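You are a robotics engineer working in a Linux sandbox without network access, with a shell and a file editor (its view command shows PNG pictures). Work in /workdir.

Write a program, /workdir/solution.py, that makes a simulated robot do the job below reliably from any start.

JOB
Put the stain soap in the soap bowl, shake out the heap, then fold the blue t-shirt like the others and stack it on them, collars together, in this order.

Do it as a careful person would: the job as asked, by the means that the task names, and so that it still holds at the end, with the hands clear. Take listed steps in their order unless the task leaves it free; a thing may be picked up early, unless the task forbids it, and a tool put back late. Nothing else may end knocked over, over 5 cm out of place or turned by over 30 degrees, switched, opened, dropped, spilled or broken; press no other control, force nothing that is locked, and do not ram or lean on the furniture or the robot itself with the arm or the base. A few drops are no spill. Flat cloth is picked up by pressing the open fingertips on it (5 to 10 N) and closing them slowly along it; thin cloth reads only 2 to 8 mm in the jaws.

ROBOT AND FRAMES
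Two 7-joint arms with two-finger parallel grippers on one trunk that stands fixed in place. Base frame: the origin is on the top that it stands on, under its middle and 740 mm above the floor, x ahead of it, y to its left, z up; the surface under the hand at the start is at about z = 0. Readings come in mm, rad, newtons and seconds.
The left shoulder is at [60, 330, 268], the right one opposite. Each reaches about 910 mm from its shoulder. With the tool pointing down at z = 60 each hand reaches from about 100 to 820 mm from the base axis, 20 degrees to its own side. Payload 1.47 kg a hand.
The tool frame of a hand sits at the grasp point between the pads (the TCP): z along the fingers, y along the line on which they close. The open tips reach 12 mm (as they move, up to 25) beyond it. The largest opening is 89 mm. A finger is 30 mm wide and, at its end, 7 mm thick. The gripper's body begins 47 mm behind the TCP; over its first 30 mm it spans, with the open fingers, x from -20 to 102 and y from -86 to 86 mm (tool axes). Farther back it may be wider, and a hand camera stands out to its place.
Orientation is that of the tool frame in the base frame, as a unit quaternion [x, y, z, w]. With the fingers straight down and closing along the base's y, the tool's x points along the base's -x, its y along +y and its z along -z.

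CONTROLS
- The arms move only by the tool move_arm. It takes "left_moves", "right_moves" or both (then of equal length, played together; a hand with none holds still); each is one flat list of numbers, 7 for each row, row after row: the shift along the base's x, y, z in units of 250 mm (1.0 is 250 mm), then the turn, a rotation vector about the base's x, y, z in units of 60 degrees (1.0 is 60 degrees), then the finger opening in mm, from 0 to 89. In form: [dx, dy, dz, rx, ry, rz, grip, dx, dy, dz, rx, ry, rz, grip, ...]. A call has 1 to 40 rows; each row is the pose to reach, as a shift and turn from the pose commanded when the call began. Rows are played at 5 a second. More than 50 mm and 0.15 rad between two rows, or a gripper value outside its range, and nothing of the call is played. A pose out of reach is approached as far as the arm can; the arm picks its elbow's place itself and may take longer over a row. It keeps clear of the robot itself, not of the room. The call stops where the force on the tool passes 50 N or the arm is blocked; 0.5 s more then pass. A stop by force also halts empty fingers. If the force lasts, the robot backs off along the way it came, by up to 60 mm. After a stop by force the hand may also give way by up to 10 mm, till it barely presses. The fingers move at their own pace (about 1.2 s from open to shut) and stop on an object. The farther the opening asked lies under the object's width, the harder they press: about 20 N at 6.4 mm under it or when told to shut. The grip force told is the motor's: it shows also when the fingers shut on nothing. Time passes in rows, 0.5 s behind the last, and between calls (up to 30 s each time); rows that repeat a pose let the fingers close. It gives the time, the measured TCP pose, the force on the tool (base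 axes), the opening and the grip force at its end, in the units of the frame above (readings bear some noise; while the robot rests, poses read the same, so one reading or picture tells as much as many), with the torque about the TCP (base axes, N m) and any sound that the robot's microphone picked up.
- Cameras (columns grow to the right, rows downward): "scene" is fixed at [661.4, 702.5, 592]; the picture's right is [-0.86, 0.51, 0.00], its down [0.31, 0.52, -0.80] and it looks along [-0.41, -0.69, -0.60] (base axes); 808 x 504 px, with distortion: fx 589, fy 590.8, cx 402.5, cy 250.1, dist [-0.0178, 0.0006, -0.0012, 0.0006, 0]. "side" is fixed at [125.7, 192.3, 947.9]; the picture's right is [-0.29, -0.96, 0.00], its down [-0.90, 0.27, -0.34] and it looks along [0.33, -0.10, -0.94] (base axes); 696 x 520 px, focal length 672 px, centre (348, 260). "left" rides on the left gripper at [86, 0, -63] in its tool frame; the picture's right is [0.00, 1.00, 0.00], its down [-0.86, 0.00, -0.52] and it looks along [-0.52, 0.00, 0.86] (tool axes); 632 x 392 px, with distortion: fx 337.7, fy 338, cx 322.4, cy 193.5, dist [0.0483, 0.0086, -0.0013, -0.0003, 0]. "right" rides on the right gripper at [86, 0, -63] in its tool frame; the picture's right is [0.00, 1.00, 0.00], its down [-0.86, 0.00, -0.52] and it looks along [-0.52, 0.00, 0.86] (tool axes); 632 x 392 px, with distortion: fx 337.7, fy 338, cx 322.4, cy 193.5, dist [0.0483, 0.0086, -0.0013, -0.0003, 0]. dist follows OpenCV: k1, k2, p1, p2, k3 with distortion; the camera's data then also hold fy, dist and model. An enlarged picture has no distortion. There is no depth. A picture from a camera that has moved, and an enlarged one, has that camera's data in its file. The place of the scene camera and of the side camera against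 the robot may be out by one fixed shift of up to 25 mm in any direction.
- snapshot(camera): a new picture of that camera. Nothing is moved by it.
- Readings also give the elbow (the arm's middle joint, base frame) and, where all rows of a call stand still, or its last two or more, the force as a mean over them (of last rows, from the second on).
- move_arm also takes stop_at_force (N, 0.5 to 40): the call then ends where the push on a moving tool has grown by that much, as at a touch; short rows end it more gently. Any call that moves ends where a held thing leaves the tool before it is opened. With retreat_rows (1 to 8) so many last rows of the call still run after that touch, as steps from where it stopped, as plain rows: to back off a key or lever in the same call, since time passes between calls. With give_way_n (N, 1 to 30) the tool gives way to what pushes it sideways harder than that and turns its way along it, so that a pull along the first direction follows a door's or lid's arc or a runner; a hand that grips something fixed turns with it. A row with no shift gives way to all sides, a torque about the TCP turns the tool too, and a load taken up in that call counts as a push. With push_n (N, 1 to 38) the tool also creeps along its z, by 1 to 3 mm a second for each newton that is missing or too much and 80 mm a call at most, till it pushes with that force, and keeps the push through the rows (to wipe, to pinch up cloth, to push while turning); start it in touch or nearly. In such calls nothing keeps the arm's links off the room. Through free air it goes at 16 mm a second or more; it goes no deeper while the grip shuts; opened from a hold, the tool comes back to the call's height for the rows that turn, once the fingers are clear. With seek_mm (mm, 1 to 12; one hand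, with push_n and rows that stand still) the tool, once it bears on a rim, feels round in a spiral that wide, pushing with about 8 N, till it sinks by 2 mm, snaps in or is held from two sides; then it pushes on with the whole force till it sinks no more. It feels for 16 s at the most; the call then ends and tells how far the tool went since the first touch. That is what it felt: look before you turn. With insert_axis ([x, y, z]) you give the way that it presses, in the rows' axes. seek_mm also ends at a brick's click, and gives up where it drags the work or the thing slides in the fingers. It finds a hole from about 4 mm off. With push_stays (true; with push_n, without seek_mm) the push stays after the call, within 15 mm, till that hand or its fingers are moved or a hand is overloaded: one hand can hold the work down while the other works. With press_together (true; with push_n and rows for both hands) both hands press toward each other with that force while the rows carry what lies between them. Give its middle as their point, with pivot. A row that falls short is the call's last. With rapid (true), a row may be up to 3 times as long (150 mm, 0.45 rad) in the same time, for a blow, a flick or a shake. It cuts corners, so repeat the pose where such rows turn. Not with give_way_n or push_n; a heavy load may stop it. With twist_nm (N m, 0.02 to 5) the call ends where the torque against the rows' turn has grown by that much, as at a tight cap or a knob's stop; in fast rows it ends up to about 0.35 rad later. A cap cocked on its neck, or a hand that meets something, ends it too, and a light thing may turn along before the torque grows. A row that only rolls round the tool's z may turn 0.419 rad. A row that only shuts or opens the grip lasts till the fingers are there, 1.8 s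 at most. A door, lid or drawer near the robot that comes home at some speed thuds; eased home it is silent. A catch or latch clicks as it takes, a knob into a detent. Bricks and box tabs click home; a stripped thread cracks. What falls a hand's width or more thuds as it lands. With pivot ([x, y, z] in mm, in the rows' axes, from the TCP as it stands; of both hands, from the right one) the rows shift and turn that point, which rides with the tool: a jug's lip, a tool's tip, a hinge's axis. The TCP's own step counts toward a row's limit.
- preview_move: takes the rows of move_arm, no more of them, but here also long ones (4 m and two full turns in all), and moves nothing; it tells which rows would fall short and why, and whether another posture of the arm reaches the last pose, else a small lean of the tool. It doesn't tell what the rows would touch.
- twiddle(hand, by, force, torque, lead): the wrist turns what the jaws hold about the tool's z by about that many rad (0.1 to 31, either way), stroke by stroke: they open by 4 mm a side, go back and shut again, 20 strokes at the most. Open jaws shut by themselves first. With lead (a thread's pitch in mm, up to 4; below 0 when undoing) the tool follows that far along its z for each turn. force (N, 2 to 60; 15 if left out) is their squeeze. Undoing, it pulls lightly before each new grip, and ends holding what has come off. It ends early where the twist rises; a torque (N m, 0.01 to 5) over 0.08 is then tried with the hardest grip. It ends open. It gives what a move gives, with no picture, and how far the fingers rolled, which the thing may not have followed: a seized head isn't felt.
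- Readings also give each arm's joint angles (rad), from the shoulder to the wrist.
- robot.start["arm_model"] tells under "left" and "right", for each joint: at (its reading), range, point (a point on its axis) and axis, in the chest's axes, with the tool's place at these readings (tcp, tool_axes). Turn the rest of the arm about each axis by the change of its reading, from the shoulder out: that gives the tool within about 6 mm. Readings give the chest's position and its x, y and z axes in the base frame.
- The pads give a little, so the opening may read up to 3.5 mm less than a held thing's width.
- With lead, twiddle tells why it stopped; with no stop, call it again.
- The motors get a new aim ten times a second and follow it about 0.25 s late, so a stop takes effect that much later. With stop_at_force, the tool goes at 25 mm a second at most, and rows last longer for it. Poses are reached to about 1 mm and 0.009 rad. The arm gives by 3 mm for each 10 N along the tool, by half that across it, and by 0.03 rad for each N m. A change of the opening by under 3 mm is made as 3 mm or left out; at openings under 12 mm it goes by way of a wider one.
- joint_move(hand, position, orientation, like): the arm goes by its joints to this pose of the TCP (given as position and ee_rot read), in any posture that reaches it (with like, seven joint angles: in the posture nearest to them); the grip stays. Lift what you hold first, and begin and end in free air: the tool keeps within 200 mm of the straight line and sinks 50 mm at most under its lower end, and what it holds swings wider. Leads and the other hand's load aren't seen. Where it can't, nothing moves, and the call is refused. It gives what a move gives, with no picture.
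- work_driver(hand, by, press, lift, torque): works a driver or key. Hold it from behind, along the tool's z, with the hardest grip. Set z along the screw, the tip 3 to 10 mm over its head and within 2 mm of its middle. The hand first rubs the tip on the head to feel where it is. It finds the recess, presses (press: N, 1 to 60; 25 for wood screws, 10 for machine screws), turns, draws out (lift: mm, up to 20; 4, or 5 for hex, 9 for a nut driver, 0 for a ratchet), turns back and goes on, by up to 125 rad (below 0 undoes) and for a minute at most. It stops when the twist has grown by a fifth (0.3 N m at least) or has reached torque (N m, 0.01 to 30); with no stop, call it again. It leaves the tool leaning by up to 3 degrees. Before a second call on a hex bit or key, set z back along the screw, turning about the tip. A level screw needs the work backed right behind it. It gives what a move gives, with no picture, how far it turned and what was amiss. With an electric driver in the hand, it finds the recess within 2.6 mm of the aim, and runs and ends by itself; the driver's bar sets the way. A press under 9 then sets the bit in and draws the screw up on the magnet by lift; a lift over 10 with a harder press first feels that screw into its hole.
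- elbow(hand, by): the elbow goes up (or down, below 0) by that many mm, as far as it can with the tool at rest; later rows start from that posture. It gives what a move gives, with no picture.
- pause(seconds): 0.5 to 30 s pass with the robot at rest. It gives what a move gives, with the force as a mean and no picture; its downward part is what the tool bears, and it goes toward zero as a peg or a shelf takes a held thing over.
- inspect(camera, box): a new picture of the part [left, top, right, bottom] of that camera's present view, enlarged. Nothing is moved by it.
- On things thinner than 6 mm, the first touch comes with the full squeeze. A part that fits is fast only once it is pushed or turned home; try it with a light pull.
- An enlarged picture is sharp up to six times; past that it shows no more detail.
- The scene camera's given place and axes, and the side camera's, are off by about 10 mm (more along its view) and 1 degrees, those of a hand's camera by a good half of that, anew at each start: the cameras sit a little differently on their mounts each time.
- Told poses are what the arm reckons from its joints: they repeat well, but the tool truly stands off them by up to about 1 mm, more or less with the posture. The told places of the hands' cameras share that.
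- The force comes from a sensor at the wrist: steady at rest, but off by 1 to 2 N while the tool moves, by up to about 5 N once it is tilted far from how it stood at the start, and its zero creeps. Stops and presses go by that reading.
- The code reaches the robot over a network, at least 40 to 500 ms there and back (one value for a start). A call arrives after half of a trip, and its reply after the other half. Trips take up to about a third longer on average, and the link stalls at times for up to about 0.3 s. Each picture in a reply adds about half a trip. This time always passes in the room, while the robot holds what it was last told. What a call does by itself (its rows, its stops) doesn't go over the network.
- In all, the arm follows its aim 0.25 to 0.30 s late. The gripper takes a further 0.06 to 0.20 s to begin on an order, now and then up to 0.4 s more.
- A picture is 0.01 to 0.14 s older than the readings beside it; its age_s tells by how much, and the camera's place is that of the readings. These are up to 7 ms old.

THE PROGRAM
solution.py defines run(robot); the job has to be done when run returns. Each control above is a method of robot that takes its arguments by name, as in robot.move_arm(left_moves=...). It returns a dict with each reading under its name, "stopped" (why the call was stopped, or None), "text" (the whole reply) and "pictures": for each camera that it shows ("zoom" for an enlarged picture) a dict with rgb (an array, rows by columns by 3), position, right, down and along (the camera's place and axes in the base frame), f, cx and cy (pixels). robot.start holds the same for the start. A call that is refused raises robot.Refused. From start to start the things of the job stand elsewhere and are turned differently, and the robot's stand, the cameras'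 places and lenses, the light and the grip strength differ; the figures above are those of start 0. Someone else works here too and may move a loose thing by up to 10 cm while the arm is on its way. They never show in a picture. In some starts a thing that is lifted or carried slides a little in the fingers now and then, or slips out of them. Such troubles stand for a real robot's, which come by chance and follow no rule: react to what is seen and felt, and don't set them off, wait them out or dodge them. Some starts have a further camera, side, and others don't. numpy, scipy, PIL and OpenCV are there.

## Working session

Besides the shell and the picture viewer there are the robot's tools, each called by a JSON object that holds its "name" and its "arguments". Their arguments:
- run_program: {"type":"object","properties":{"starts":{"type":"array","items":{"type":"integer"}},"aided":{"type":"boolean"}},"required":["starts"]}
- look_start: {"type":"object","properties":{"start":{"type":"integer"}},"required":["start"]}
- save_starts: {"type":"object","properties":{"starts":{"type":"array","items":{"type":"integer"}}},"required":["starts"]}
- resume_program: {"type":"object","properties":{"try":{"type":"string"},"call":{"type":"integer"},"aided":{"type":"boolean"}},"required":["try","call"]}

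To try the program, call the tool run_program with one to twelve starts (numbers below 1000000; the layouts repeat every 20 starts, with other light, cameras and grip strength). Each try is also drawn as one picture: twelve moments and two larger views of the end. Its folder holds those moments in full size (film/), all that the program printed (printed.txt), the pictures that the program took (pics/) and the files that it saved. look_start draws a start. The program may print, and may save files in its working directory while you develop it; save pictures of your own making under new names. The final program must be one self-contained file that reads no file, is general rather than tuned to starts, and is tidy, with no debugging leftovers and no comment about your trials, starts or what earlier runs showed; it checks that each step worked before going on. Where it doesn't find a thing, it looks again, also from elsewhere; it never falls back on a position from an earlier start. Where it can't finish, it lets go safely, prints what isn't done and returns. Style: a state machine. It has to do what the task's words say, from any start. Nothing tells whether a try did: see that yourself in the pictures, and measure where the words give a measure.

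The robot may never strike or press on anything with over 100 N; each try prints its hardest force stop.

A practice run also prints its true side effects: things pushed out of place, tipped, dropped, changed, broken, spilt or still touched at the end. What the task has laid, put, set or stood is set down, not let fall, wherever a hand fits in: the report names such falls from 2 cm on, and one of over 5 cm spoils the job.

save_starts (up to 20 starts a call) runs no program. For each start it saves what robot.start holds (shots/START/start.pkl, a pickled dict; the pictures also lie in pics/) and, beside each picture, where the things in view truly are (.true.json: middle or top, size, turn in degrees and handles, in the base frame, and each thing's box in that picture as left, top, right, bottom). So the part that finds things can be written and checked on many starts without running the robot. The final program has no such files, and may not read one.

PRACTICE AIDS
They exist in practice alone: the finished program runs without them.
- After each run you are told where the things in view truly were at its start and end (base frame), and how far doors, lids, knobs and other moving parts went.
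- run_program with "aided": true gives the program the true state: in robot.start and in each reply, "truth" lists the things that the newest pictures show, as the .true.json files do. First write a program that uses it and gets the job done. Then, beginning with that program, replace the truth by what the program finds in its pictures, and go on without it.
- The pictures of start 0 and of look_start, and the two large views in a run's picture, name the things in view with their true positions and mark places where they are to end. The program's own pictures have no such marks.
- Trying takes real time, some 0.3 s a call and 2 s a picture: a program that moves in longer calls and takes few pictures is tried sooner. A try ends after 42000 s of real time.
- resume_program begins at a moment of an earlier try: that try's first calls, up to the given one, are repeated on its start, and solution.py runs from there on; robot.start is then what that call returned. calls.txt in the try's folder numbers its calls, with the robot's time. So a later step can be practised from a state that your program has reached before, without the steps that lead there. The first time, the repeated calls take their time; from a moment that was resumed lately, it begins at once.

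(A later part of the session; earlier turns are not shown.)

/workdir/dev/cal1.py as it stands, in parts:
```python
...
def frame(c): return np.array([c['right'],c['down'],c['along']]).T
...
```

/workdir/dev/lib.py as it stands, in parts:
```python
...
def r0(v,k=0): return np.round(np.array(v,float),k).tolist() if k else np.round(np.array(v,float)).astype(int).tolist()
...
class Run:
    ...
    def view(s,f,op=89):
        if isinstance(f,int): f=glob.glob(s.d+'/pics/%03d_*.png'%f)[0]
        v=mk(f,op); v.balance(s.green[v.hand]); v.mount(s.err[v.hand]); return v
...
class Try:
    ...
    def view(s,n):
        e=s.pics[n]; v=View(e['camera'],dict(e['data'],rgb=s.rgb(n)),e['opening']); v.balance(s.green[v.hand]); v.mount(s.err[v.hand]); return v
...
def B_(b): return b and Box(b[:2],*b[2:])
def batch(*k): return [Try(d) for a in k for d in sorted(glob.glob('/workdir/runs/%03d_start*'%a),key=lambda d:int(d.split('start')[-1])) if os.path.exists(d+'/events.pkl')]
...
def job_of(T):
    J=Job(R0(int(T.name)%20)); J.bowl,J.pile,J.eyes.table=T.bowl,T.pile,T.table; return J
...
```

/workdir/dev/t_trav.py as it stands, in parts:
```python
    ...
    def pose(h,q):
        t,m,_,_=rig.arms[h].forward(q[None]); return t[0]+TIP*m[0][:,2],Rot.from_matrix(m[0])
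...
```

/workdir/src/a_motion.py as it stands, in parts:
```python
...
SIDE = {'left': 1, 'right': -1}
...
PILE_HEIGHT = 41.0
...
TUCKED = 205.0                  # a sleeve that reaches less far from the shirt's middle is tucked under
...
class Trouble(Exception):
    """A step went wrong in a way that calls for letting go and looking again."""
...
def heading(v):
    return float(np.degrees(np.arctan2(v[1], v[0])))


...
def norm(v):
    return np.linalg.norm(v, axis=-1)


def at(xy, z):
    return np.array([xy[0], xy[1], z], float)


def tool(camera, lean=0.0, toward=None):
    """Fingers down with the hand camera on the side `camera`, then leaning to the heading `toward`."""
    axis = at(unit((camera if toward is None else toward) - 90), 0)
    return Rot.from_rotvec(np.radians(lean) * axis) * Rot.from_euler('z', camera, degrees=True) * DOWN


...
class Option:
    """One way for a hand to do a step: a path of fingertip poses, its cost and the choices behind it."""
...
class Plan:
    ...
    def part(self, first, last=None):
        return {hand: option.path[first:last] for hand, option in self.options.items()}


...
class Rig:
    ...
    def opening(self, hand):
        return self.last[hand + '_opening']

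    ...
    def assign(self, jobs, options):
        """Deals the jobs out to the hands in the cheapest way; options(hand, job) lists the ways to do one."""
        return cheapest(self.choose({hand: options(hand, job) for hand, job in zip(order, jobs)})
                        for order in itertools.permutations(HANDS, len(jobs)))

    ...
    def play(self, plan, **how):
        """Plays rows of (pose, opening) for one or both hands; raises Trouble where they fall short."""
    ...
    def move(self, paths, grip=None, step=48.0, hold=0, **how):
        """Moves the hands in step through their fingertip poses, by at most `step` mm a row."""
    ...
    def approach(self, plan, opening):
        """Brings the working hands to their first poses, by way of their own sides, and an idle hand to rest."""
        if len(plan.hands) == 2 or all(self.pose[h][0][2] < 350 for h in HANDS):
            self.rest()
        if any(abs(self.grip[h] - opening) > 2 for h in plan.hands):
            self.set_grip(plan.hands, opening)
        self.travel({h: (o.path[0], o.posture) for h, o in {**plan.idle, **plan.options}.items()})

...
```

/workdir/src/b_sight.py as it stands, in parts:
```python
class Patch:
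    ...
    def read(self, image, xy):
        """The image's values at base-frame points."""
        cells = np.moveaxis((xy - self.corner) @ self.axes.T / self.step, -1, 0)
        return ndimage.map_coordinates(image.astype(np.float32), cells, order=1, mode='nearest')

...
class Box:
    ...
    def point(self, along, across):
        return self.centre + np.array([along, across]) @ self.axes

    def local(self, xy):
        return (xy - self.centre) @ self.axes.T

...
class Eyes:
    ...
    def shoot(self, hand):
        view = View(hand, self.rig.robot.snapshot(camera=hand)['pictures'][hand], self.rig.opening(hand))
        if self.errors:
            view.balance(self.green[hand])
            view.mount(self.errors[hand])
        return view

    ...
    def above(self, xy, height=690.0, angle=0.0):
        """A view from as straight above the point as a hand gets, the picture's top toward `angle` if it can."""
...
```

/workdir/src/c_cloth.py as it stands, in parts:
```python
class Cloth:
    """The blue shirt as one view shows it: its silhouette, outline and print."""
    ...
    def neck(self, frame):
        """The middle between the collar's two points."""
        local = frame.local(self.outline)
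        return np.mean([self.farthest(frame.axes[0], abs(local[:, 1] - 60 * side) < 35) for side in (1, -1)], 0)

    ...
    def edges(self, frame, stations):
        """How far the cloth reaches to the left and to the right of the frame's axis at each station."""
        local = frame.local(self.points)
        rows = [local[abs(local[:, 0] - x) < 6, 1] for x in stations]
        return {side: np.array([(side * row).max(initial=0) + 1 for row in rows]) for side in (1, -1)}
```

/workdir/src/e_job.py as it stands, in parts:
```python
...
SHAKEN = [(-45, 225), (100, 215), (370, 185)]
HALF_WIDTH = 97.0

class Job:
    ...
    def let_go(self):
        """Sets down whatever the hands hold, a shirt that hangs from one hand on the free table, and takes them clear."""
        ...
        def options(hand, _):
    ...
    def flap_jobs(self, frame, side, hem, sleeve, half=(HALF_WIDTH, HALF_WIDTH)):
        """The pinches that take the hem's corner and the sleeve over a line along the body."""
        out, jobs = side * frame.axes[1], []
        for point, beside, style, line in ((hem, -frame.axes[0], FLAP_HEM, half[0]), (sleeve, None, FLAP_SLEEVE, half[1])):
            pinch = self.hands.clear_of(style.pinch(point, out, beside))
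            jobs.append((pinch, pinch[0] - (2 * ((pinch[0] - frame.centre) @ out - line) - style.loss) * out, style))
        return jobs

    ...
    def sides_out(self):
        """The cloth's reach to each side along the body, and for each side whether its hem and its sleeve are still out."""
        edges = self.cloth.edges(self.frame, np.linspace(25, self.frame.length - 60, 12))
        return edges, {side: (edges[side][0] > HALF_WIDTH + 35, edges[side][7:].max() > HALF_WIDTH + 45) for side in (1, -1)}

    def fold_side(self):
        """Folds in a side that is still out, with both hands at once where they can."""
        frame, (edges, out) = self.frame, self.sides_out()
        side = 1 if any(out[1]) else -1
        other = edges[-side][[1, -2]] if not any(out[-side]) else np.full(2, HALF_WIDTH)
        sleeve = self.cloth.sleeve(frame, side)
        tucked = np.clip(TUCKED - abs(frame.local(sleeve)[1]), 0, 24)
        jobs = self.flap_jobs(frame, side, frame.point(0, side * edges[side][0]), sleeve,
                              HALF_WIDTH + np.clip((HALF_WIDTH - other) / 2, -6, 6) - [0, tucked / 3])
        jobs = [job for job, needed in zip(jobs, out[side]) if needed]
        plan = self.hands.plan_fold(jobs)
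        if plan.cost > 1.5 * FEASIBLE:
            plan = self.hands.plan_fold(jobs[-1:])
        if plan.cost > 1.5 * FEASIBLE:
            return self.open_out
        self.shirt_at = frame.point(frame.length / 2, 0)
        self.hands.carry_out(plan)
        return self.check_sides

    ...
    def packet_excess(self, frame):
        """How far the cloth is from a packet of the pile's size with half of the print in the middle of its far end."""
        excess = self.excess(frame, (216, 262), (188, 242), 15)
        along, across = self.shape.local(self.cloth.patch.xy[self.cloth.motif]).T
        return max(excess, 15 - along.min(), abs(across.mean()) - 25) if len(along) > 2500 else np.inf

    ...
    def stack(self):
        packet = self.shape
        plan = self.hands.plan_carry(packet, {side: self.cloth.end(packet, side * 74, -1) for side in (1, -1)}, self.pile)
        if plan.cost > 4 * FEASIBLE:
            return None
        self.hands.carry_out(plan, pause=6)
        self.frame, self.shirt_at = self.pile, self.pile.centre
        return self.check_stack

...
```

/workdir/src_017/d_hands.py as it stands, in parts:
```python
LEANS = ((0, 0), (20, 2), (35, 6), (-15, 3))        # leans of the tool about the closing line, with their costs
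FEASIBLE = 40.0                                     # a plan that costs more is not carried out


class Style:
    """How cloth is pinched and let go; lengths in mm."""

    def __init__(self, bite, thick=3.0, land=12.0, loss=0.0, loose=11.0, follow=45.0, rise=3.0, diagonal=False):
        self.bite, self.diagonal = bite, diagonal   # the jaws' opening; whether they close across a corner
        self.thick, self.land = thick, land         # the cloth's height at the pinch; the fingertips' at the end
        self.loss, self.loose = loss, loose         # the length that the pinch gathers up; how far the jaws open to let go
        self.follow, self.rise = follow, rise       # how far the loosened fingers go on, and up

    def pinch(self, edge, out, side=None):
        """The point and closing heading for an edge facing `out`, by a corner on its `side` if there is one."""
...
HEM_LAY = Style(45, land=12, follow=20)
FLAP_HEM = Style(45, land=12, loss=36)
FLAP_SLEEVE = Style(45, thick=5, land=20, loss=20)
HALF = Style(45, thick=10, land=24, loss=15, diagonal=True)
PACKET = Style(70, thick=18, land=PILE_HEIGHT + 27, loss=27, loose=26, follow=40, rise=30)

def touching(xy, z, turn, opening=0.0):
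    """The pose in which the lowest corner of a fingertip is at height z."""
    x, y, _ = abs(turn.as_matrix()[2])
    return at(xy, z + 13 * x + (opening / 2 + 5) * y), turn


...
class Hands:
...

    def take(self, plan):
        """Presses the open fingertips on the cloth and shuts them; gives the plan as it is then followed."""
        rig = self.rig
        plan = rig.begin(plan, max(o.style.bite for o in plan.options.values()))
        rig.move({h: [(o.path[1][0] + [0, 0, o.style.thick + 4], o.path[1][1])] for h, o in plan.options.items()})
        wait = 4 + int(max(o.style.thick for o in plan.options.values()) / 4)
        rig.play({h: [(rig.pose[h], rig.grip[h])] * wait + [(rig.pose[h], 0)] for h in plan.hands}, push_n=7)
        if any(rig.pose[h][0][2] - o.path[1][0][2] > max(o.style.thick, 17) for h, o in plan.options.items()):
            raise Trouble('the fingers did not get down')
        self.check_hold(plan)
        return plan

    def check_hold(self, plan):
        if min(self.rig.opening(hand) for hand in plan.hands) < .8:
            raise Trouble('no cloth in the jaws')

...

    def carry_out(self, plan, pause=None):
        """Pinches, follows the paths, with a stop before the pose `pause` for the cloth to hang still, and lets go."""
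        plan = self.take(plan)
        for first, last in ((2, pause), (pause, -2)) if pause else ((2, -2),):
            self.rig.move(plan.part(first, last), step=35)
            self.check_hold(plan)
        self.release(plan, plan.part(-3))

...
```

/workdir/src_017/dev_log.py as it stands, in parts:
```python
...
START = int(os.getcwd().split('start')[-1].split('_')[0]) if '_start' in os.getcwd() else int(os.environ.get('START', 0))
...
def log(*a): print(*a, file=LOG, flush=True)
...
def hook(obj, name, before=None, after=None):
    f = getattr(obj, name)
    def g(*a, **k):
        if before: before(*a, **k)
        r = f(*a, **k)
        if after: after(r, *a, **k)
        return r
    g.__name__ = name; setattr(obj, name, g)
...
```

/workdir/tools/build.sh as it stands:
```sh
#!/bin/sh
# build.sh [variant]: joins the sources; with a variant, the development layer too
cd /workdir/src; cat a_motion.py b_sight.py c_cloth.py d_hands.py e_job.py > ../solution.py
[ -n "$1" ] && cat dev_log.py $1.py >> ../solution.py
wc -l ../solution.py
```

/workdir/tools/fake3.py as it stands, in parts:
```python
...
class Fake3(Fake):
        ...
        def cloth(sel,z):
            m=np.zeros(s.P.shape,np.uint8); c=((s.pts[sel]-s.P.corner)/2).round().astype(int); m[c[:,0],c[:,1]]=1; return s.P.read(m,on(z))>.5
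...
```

View /workdir/view/a.png

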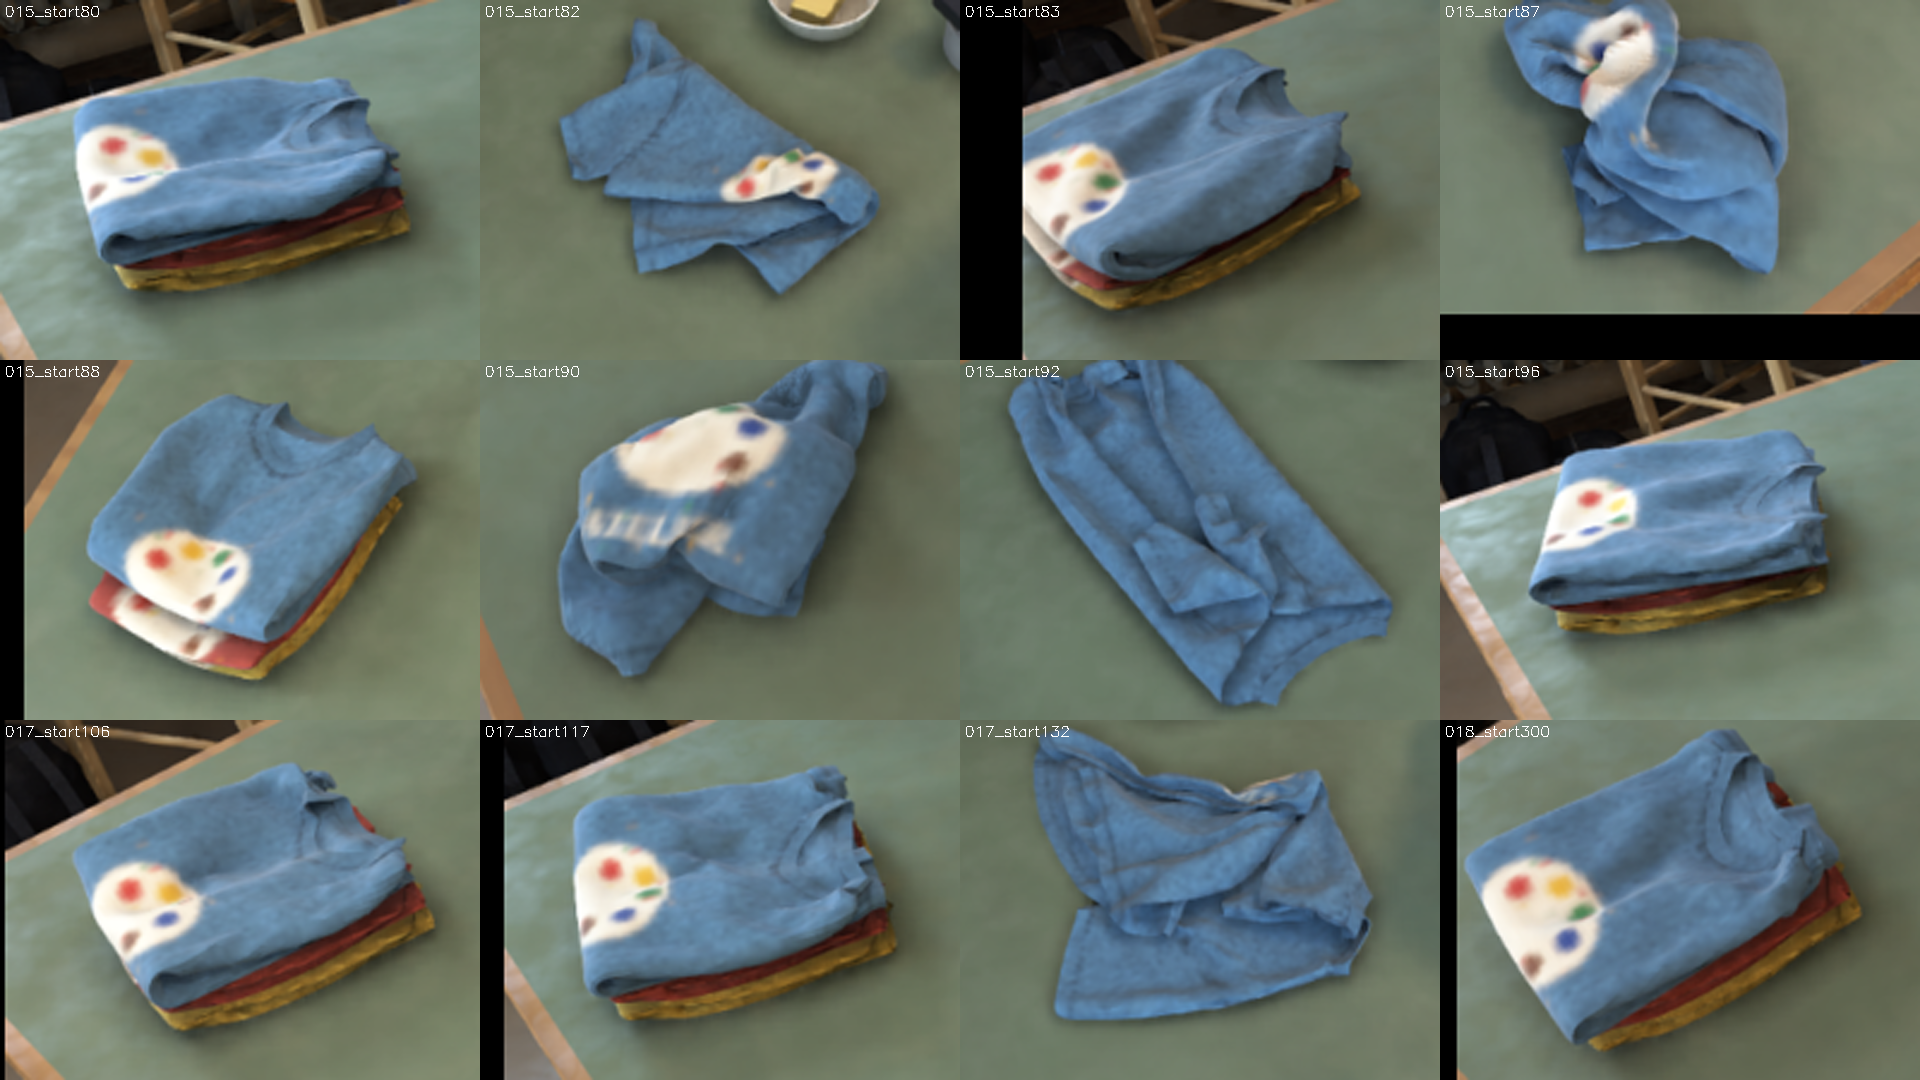

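```bash
cd /workdir && rm -rf src_018 && cp -r src src_018 && python - <<'EOF'
import re
def sub(f,a,b):
    s=open(f).read(); assert s.count(a)==1,(f,a,s.count(a)); open(f,'w').write(s.replace(a,b))
d='src/d_hands.py'; e='src/e_job.py'
sub(d,"follow=45.0, rise=3.0, diagonal=False):","follow=45.0, rise=3.0, least=.8, diagonal=False):")
sub(d,"""        self.follow, self.rise = follow, rise       # how far the loosened fingers go on, and up
""","""        self.follow, self.rise = follow, rise       # how far the loosened fingers go on, and up
        self.least = least                          # jaws that shut farther than this have missed some of the layers
""")
sub(d,"FLAP_HEM = Style(45, land=12, loss=36)","FLAP_HEM = Style(45, land=12, loss=46)")
sub(d,"FLAP_SLEEVE = Style(45, thick=5, land=20, loss=20)","FLAP_SLEEVE = Style(45, thick=5, land=20, loss=30)")
sub(d,"loss=27, loose=26, follow=40, rise=30)","loss=23, loose=26, follow=40, rise=30, least=5.5)")
sub(d,"""            raise Trouble('the fingers did not get down')
        self.check_hold(plan)
        return plan
""","""            raise Trouble('the fingers did not get down')
        if any(rig.opening(h) < o.style.least for h, o in plan.options.items()):
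            rig.play({h: [(rig.pose[h], o.style.bite)] for h, o in plan.options.items()})
            raise Trouble('too little cloth in the jaws')
        return plan
""")
sub(d,"raise Trouble('no cloth in the jaws')","raise Trouble('the cloth has slipped out of the jaws')")
sub(e,"HALF_WIDTH = 97.0","HALF_WIDTH = 94.0                                   # of the shirt with its sides folded in")
sub(e,'''        """Folds in a side that is still out, with both hands at once where they can."""
        frame, (edges, out) = self.frame, self.sides_out()
        side = 1 if any(out[1]) else -1
        other = edges[-side][[1, -2]] if not any(out[-side]) else np.full(2, HALF_WIDTH)
        sleeve = self.cloth.sleeve(frame, side)
        tucked = np.clip(TUCKED - abs(frame.local(sleeve)[1]), 0, 24)
        jobs = self.flap_jobs(frame, side, frame.point(0, side * edges[side][0]), sleeve,
                              HALF_WIDTH + np.clip((HALF_WIDTH - other) / 2, -6, 6) - [0, tucked / 3])
''','''        """Folds in a side that is still out, with both hands at once where they can.

        The fold line follows the shirt's drift at the hem and at the neck, and evens out the other side's width."""
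        frame, (edges, out) = self.frame, self.sides_out()
        side = 1 if any(out[1]) else -1
        drift = np.array([edges[side][1] - frame.width / 2 if out[side][0] else 0, side * frame.local(self.cloth.neck(frame))[1]])
        lacking = np.zeros(2) if any(out[-side]) else HALF_WIDTH - edges[-side][[1, -2]] - drift
        jobs = self.flap_jobs(frame, side, frame.point(0, side * edges[side][0]), self.cloth.sleeve(frame, side),
                              HALF_WIDTH + np.clip(drift, -16, 16) + np.clip(lacking / 2, -6, 6))
''')
sub(e,"(edges[side][0] > HALF_WIDTH + 35, edges[side][7:].max() > HALF_WIDTH + 45)","(edges[side][0] > HALF_WIDTH + 38, edges[side][7:].max() > HALF_WIDTH + 48)")
sub(e,"(216, 262), (188, 242), 15)","(216, 262), (188, 234), 15)")
EOF
cat > dev/t_lines.py <<'EOF'
exec(open('/workdir/dev/lib.py').read())
D=[]
for T in batch(*map(int,sys.argv[1:])):
    for k,h in enumerate(T.takes):
        if h['state']!='fold_half' or T.takes[k-2]['state']!='fold_side' or T.takes[k-3]['state']=='fold_side': continue
        row=[]
        for t in T.takes[k-2:k]:
            l=[l for l in T.looks if l['n']<=t['n']][-1]; fr=B_([l for l in T.looks if l['n']<=h['n']][-1]['frame'])
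            J=job_of(T); J.frame=fr; J.cloth=Cloth(T.view(l['n']),T.table,5); got=[]
            class Stop(Exception): pass
            def pf(jobs): got.extend(jobs); raise Stop
            J.hands.plan_fold=pf
            try: J.fold_side()
            except Stop: pass
            old=sorted([(fr.local(p[1][0][:2])[0],fr.local(p[-3][0][:2])[1]) for p in t['paths'].values()])
            row+=[fr.local(j[1])[1]-o[1] for j,o in zip(got,old)]
        D.append(row); print(T.name,'change of landing (hem, sleeve) first, second',r0(row),'width',r0(fr.width))
print(r0(np.mean(D,0)))
EOF
python dev/t_lines.py 17 18
```

```text
102 change of landing (hem, sleeve) first, second [5, 3, 14, 12] width 356
104 change of landing (hem, sleeve) first, second [3, 5, 17, 12] width 349
104 change of landing (hem, sleeve) first, second [8, 4, 10, 9] width 347
106 change of landing (hem, sleeve) first, second [7, 5, 19, 10] width 353
109 change of landing (hem, sleeve) first, second [5, 4, 12, 5] width 351
111 change of landing (hem, sleeve) first, second [6, 4, 15, 12] width 354
112 change of landing (hem, sleeve) first, second [5, 1, 12, 2] width 355
113 change of landing (hem, sleeve) first, second [3, 4, 14, 4] width 348
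114 change of landing (hem, sleeve) first, second [5, 6, 14, 12] width 351
117 change of landing (hem, sleeve) first, second [5, 5, 20, 9] width 351
122 change of landing (hem, sleeve) first, second [3, 4, 9, 14] width 355
132 change of landing (hem, sleeve) first, second [8, 5, 12, 15] width 354
299 change of landing (hem, sleeve) first, second [7, 4, 16, 9] width 350
300 change of landing (hem, sleeve) first, second [7, 4, 15, 10] width 348
300 change of landing (hem, sleeve) first, second [4, 4, 13, 15] width 351
301 change of landing (hem, sleeve) first, second [3, 5, 12, 13] width 353
302 change of landing (hem, sleeve) first, second [6, 4, 12, 9] width 356
302 change of landing (hem, sleeve) first, second [6, 4, 8, 2] width 345
303 change of landing (hem, sleeve) first, second [8, 5, 10, 7] width 345
303 change of landing (hem, sleeve) first, second [7, 4, 14, 15] width 351
305 change of landing (hem, sleeve) first, second [7, 5, 14, 5] width 350
307 change of landing (hem, sleeve) first, second [6, 4, 13, 11] width 351
308 change of landing (hem, sleeve) first, second [6, 4, 14, 6] width 348
310 change of landing (hem, sleeve) first, second [7, 5, 14, 9] width 347
312 change of landing (hem, sleeve) first, second [5, 4, 9, 15] width 340
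315 change of landing (hem, sleeve) first, second [9, 3, 7, 2] width 348
316 change of landing (hem, sleeve) first, second [8, 4, 10, 24] width 352
318 change of landing (hem, sleeve) first, second [7, 6, 6, 10] width 353
[6, 4, 13, 10]
```

```bash
cd /workdir && python - <<'EOF'
def sub(f,a,b):
    s=open(f).read(); assert s.count(a)==1,(f,a,s.count(a)); open(f,'w').write(s.replace(a,b))
e='src/e_job.py'
sub(e,"The fold line follows the shirt's drift at the hem and at the neck, and evens out the other side's width.","The fold line follows the shirt's drift, and evens out the other side's width.")
sub(e,"drift = np.array([edges[side][1] - frame.width / 2 if out[side][0] else 0, side * frame.local(self.cloth.neck(frame))[1]])","drift = np.clip(side * frame.local(self.cloth.neck(frame))[1], -16, 16)")
sub(e,"HALF_WIDTH + np.clip(drift, -16, 16) + np.clip(lacking / 2, -6, 6))","HALF_WIDTH + drift + np.clip(lacking / 2, -6, 6))")
EOF
python dev/t_lines.py 17 18 | tail -8; cat dev/t_sol.py
```

```text
307 change of landing (hem, sleeve) first, second [5, 4, 10, 11] width 351
308 change of landing (hem, sleeve) first, second [4, 4, 7, 6] width 348
310 change of landing (hem, sleeve) first, second [5, 5, 8, 9] width 347
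312 change of landing (hem, sleeve) first, second [4, 4, 28, 15] width 340
315 change of landing (hem, sleeve) first, second [4, 3, 2, 2] width 348
316 change of landing (hem, sleeve) first, second [3, 4, 12, 24] width 352
318 change of landing (hem, sleeve) first, second [5, 6, 11, 10] width 353
[4, 4, 10, 10]
import os,sys; os.chdir('/workdir'); n=int(sys.argv[1]); os.environ['START']=str(n)
exec(open('/workdir/dev/lib.py').read()); exec(open('/workdir/tools/fake3.py').read())
G={'__name__':'solution'}; exec(compile(open('solution.py').read(),'solution.py','exec'),G); R=Fake3(n); G['run'](R)
B=Box.around(R.pts); print('FAKE END',n,r0(R.pile.local(B.centre)),r0([B.length,B.width]))
```

```bash
cd /workdir && sed -i 's/np.clip(lacking \/ 2, -6, 6))/np.clip(lacking \/ 2, -8, 8))/' src/e_job.py && cat > src/v019.py <<'EOF'
def vary(J, R):
    global CAP
    CAP = 9000
    rig = J.rig
    def pair(tag, xy, height):
        R.tag = tag
        try:
            hand = J.eyes.above(xy, height).hand; base = at(rig.arms[hand].base, 0); p, t = rig.pose[hand]
            spin = Rot.from_rotvec([0, 0, SIDE[hand] * .3 * height / max(norm((p - base)[:2]), 300)])
            rig.move({hand: [(base + spin.apply(p - base), spin * t)]}); J.eyes.shoot(hand); rig.move({hand: [(p, t)]})
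        except Trouble as e: log('pair trouble', e)
        R.tag = ''
    def touch(kind):
        P = J.pile
        def options(hand, _):
            found, out = [], P.centre - rig.arms[hand].base
            for lean, flip in itertools.product((0, 20, 35, 50), (90, -90)):
                t = tool(P.angle + flip, lean, heading(out)); path = []
                pt = lambda a, b, z: touching(P.point(a, b), PILE_HEIGHT + z, t, 50 if kind == 'pat' else 0)
                if kind == 'pat':
                    for a, b in ((-65, 72), (-20, 72), (70, 72), (70, -72), (-20, -72), (-65, -72)): path += [pt(a, b, 62), pt(a, b, 10), pt(a, b, 62)]
                else:
                    for b in (72, -72): path += [pt(-55, b, 62), pt(-55, b, 24), pt(-100, b, 20), pt(-125, b, 24), pt(-125, b, 62)]
                found.append(Option([(path[0][0] + [0, 0, 80], t)] + path + [(path[-1][0] + [0, 0, 80], t)], lean / 5))
            return found
        plan = rig.assign([0], options); log('TOUCH', kind, plan.cost)
        if plan.cost > 60: return
        try:
            rig.approach(plan, 50 if kind == 'pat' else 0); rig.move(plan.part(1), step=20)
        except Trouble as e: log('touch trouble', e); J.let_go()
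    def last(r):
        if r is not None: return
        pair('end', J.pile.centre, 380)
        for kind in ('pat', 'stroke')[::1 if START % 2 else -1]:
            touch(kind); pair(kind, J.pile.centre, 380)
    hook(J, 'check_stack', after=last)
    hook(J, 'check_sides', after=lambda r: pair('strip', J.shirt_at, 480) if r == J.fold_half else None)
    hook(J, 'check_packet', after=lambda r: pair('packet', J.shirt_at, 380) if r == J.stack else None)
    if START % 20 in (4, 9, 14, 19):
        def thin(): PACKET.least = 99 if J.count['carry'] == 1 and J.count['folding'] == 1 else 5.5
        hook(J, 'stack', before=thin)
EOF
tools/build.sh v019 && (timeout 550 python dev/t_sol.py 4 2>&1 | grep -v "^  " | tail -40)
```

```text
1553 ../solution.py
STATE check_sides n 577 t 1239.8 real 71 02:56:33
MEASURE check_sides [428.8, 67.0, 7.8, 485.4, 200.9] out 7 excess -15 pile [478.4, -322.5, -18.0, 232.4, 207.4] rel [-168, 355]
STATE fold_half n 587 t 1259.4 real 72 02:56:34
take cost 9.0 {'left': ([637, 173, 0], 143, 0, '->', [220, 115, 24], [], ''), 'right': ([658, 20, 3], -127, 15, '->', [241, -37, 27], [], '')}
STATE check_packet n 596 t 1280.8 real 73 02:56:34
MEASURE check_packet [308.5, 50.8, 7.7, 240.7, 201.2] out 5 excess -10 pile [478.3, -322.5, -18.0, 232.4, 207.3] rel [-277, 303]
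STATE stack n 610 t 1308.8 real 74 02:56:36
take cost 18.2 {'left': ([205, 111, 1], 86, 2, '->', [433, -230, 71], [1, -2, -12, 39, -15, -18, 13, -3, -10], 0), 'right': ([224, -35, 1], -80, 7, '->', [387, -371, 72], [7, 0, 3, 33, 2, 0, 14, 4, 4], 0)}
Trouble in stack: too little cloth in the jaws
let_go
STATE check_packet n 621 t 1333.8 real 76 02:56:37
MEASURE check_packet [308.4, 50.8, 7.6, 240.6, 201.2] out 5 excess -10 pile [478.3, -322.5, -18.0, 232.3, 207.3] rel [-277, 303]
STATE stack n 633 t 1353.8 real 77 02:56:39
take cost 18.2 {'left': ([205, 112, 1], 86, 2, '->', [433, -230, 71], [1, -2, -12, 39, -15, -18, 13, -3, -10], 0), 'right': ([224, -35, 1], -80, 7, '->', [387, -371, 72], [7, 0, 3, 33, 2, 0, 14, 4, 4], 0)}
Trouble in stack: too little cloth in the jaws
let_go
STATE check_packet n 644 t 1378.8 real 79 02:56:40
MEASURE check_packet [308.5, 50.8, 7.6, 240.4, 201.2] out 5 excess -10 pile [478.3, -322.5, -18.0, 232.4, 207.3] rel [-277, 303]
STATE stack n 656 t 1398.8 real 80 02:56:41
take cost 18.2 {'left': ([206, 112, 1], 86, 2, '->', [434, -230, 71], [1, -2, -12, 39, -15, -18, 13, -3, -10], 0), 'right': ([224, -35, 1], -80, 7, '->', [386, -371, 72], [7, 0, 3, 33, 2, 0, 14, 4, 4], 0)}
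Trouble in stack: too little cloth in the jaws
let_go
STATE check_packet n 667 t 1423.8 real 82 02:56:43
MEASURE check_packet [308.5, 50.9, 7.6, 240.6, 201.2] out 5 excess -10 pile [478.3, -322.6, -18.0, 232.4, 207.3] rel [-277, 303]
STATE size_up n 674 t 1437.4 real 82 02:56:44
STATE shake_out n 676 t 1441.4 real 83 02:56:44
take cost 7.9 {'left': ([180, 133, 3], -40, 15, '->', [356, 308, 14], [], ''), 'right': ([439, -28, 4], 145, 20, '->', [202, -115, 14], [], '')}
STATE size_up n 688 t 1468.2 real 84 02:56:45
STATE lay_flat n 697 t 1489.8 real 85 02:56:46
take cost 4.9 {'left': ([626, 132, 0], -102, 0, '->', [173, 186, 15], [], ''), 'right': ([562, -176, 0], 78, 0, '->', [227, -123, 12], [], '')}
STATE size_up n 708 t 1516.0 real 86 02:56:47
STATE fold_side n 713 t 1528.8 real 86 02:56:48
take cost 8.3 {'right': ([174, 194, 4], -169, 20, '->', [192, 102, 12], [], ''), 'left': ([500, 347, 0], 11, 0, '->', [555, 71, 20], [], '')}
STATE check_sides n 722 t 1549.0 real 87 02:56:48
STATE fold_side n 727 t 1561.8 real 87 02:56:49
take cost 4.0 {'right': ([238, -126, 0], 11, 0, '->', [217, -22, 12], [], ''), 'left': ([597, -142, 4], 11, 20, '->', [541, 139, 20], [], '')}
let_go
Not done: the blue shirt is not neatly on the pile
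END 1590.0 real 88
FAKE END 4 [-173, 370] [493, 207]
```

```bash
cd /workdir && python - <<'EOF'
def sub(f,a,b):
    s=open(f).read(); assert s.count(a)==1,(f,a,s.count(a)); open(f,'w').write(s.replace(a,b))
d='src/d_hands.py'; e='src/e_job.py'
sub(d,"follow=45.0, rise=3.0, least=.8, diagonal=False):","follow=45.0, rise=3.0, diagonal=False):")
sub(d,"""        self.least = least                          # jaws that shut farther than this have missed some of the layers
""","")
sub(d,", rise=30, least=5.5)",", rise=30)")
sub(d,"""FEASIBLE = 40.0                                     # a plan that costs more is not carried out
""","""FEASIBLE = 40.0                                     # a plan that costs more is not carried out
ANY_CLOTH, ALL_LAYERS = .8, 5.5                     # the least opening of jaws that hold cloth, or the whole folded shirt
""")
sub(d,"    def take(self, plan):","    def take(self, plan, least=ANY_CLOTH):")
sub(d,"if any(rig.opening(h) < o.style.least for h, o in plan.options.items()):","if min(rig.opening(hand) for hand in plan.hands) < least:")
sub(d,"for hand in plan.hands) < .8:","for hand in plan.hands) < ANY_CLOTH:")
sub(d,"def carry_out(self, plan, pause=None):","def carry_out(self, plan, pause=None, least=ANY_CLOTH):")
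sub(d,"""        plan = self.take(plan)
        for first, last in""","""        plan = self.take(plan, least)
        for first, last in""")
sub(e,"self.hands.carry_out(plan, pause=6)","self.hands.carry_out(plan, pause=6, least=ALL_LAYERS if self.count['carry'] == 1 else ANY_CLOTH)")
sub('src/v019.py',"""def thin(): PACKET.least = 99 if J.count['carry'] == 1 and J.count['folding'] == 1 else 5.5""","""def thin(): globals()['ALL_LAYERS'] = 99 if J.count['folding'] == 1 else 5.5""")
EOF
tools/build.sh v019 && (timeout 550 python dev/t_sol.py 4 2>&1 | grep -v "^  " | tail -22)
```

```text
1553 ../solution.py
take cost 2.0 {'left': ([225, -128, 0], -173, 0, '->', [212, -21, 12], [], ''), 'right': ([582, -175, 0], 7, 0, '->', [549, 114, 20], [], '')}
STATE check_sides n 100 t 213.4 real 21 02:57:42
MEASURE check_sides [429.7, 62.7, 6.3, 485.9, 201.1] out 5 excess -17 pile [478.5, -323.1, -18.0, 232.5, 207.5] rel [-165, 352]
STATE fold_half n 110 t 233.0 real 22 02:57:43
take cost 9.0 {'left': ([638, 163, 0], 141, 0, '->', [223, 117, 24], [], ''), 'right': ([658, 10, 3], -129, 15, '->', [238, -37, 27], [], '')}
STATE check_packet n 119 t 254.4 real 23 02:57:43
MEASURE check_packet [308.2, 49.3, 6.2, 240.1, 200.9] out 6 excess -9 pile [478.3, -322.6, -18.0, 232.3, 207.3] rel [-277, 301]
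STATE stack n 133 t 282.4 real 24 02:57:45
take cost 18.2 {'left': ([207, 113, 1], 85, 4, '->', [434, -230, 75], [4, 0, -11, 44, -11, -20, 29, -1, -15], 0), 'right': ([222, -35, 1], -81, 8, '->', [387, -371, 72], [8, 0, 3, 33, 2, 0, 15, 3, -2], 0)}
Trouble in stack: too little cloth in the jaws
let_go
STATE check_packet n 144 t 307.4 real 26 02:57:47
MEASURE check_packet [308.3, 49.3, 6.2, 240.2, 200.9] out 6 excess -9 pile [478.4, -322.5, -18.0, 232.4, 207.4] rel [-277, 301]
STATE stack n 156 t 327.4 real 27 02:57:48
take cost 18.1 {'left': ([207, 113, 1], 85, 4, '->', [434, -230, 75], [4, 0, -11, 44, -11, -20, 29, -1, -15], 0), 'right': ([220, -35, 1], -81, 7, '->', [386, -370, 72], [7, 0, 3, 33, 2, 0, 14, 4, 4], 0)}
STATE check_stack n 166 t 352.8 real 29 02:57:49
MEASURE check_stack [470.1, -319.9, -18.0, 242.8, 203.2] out 6 excess -9 pile [478.4, -322.5, -18.0, 232.4, 207.4] rel [-9, 0]
TOUCH stroke 0.0
TOUCH pat 3.6957305837859167e-07
let_go
END 423.2 real 32
FAKE END 4 [-11, 0] [249, 206]
```

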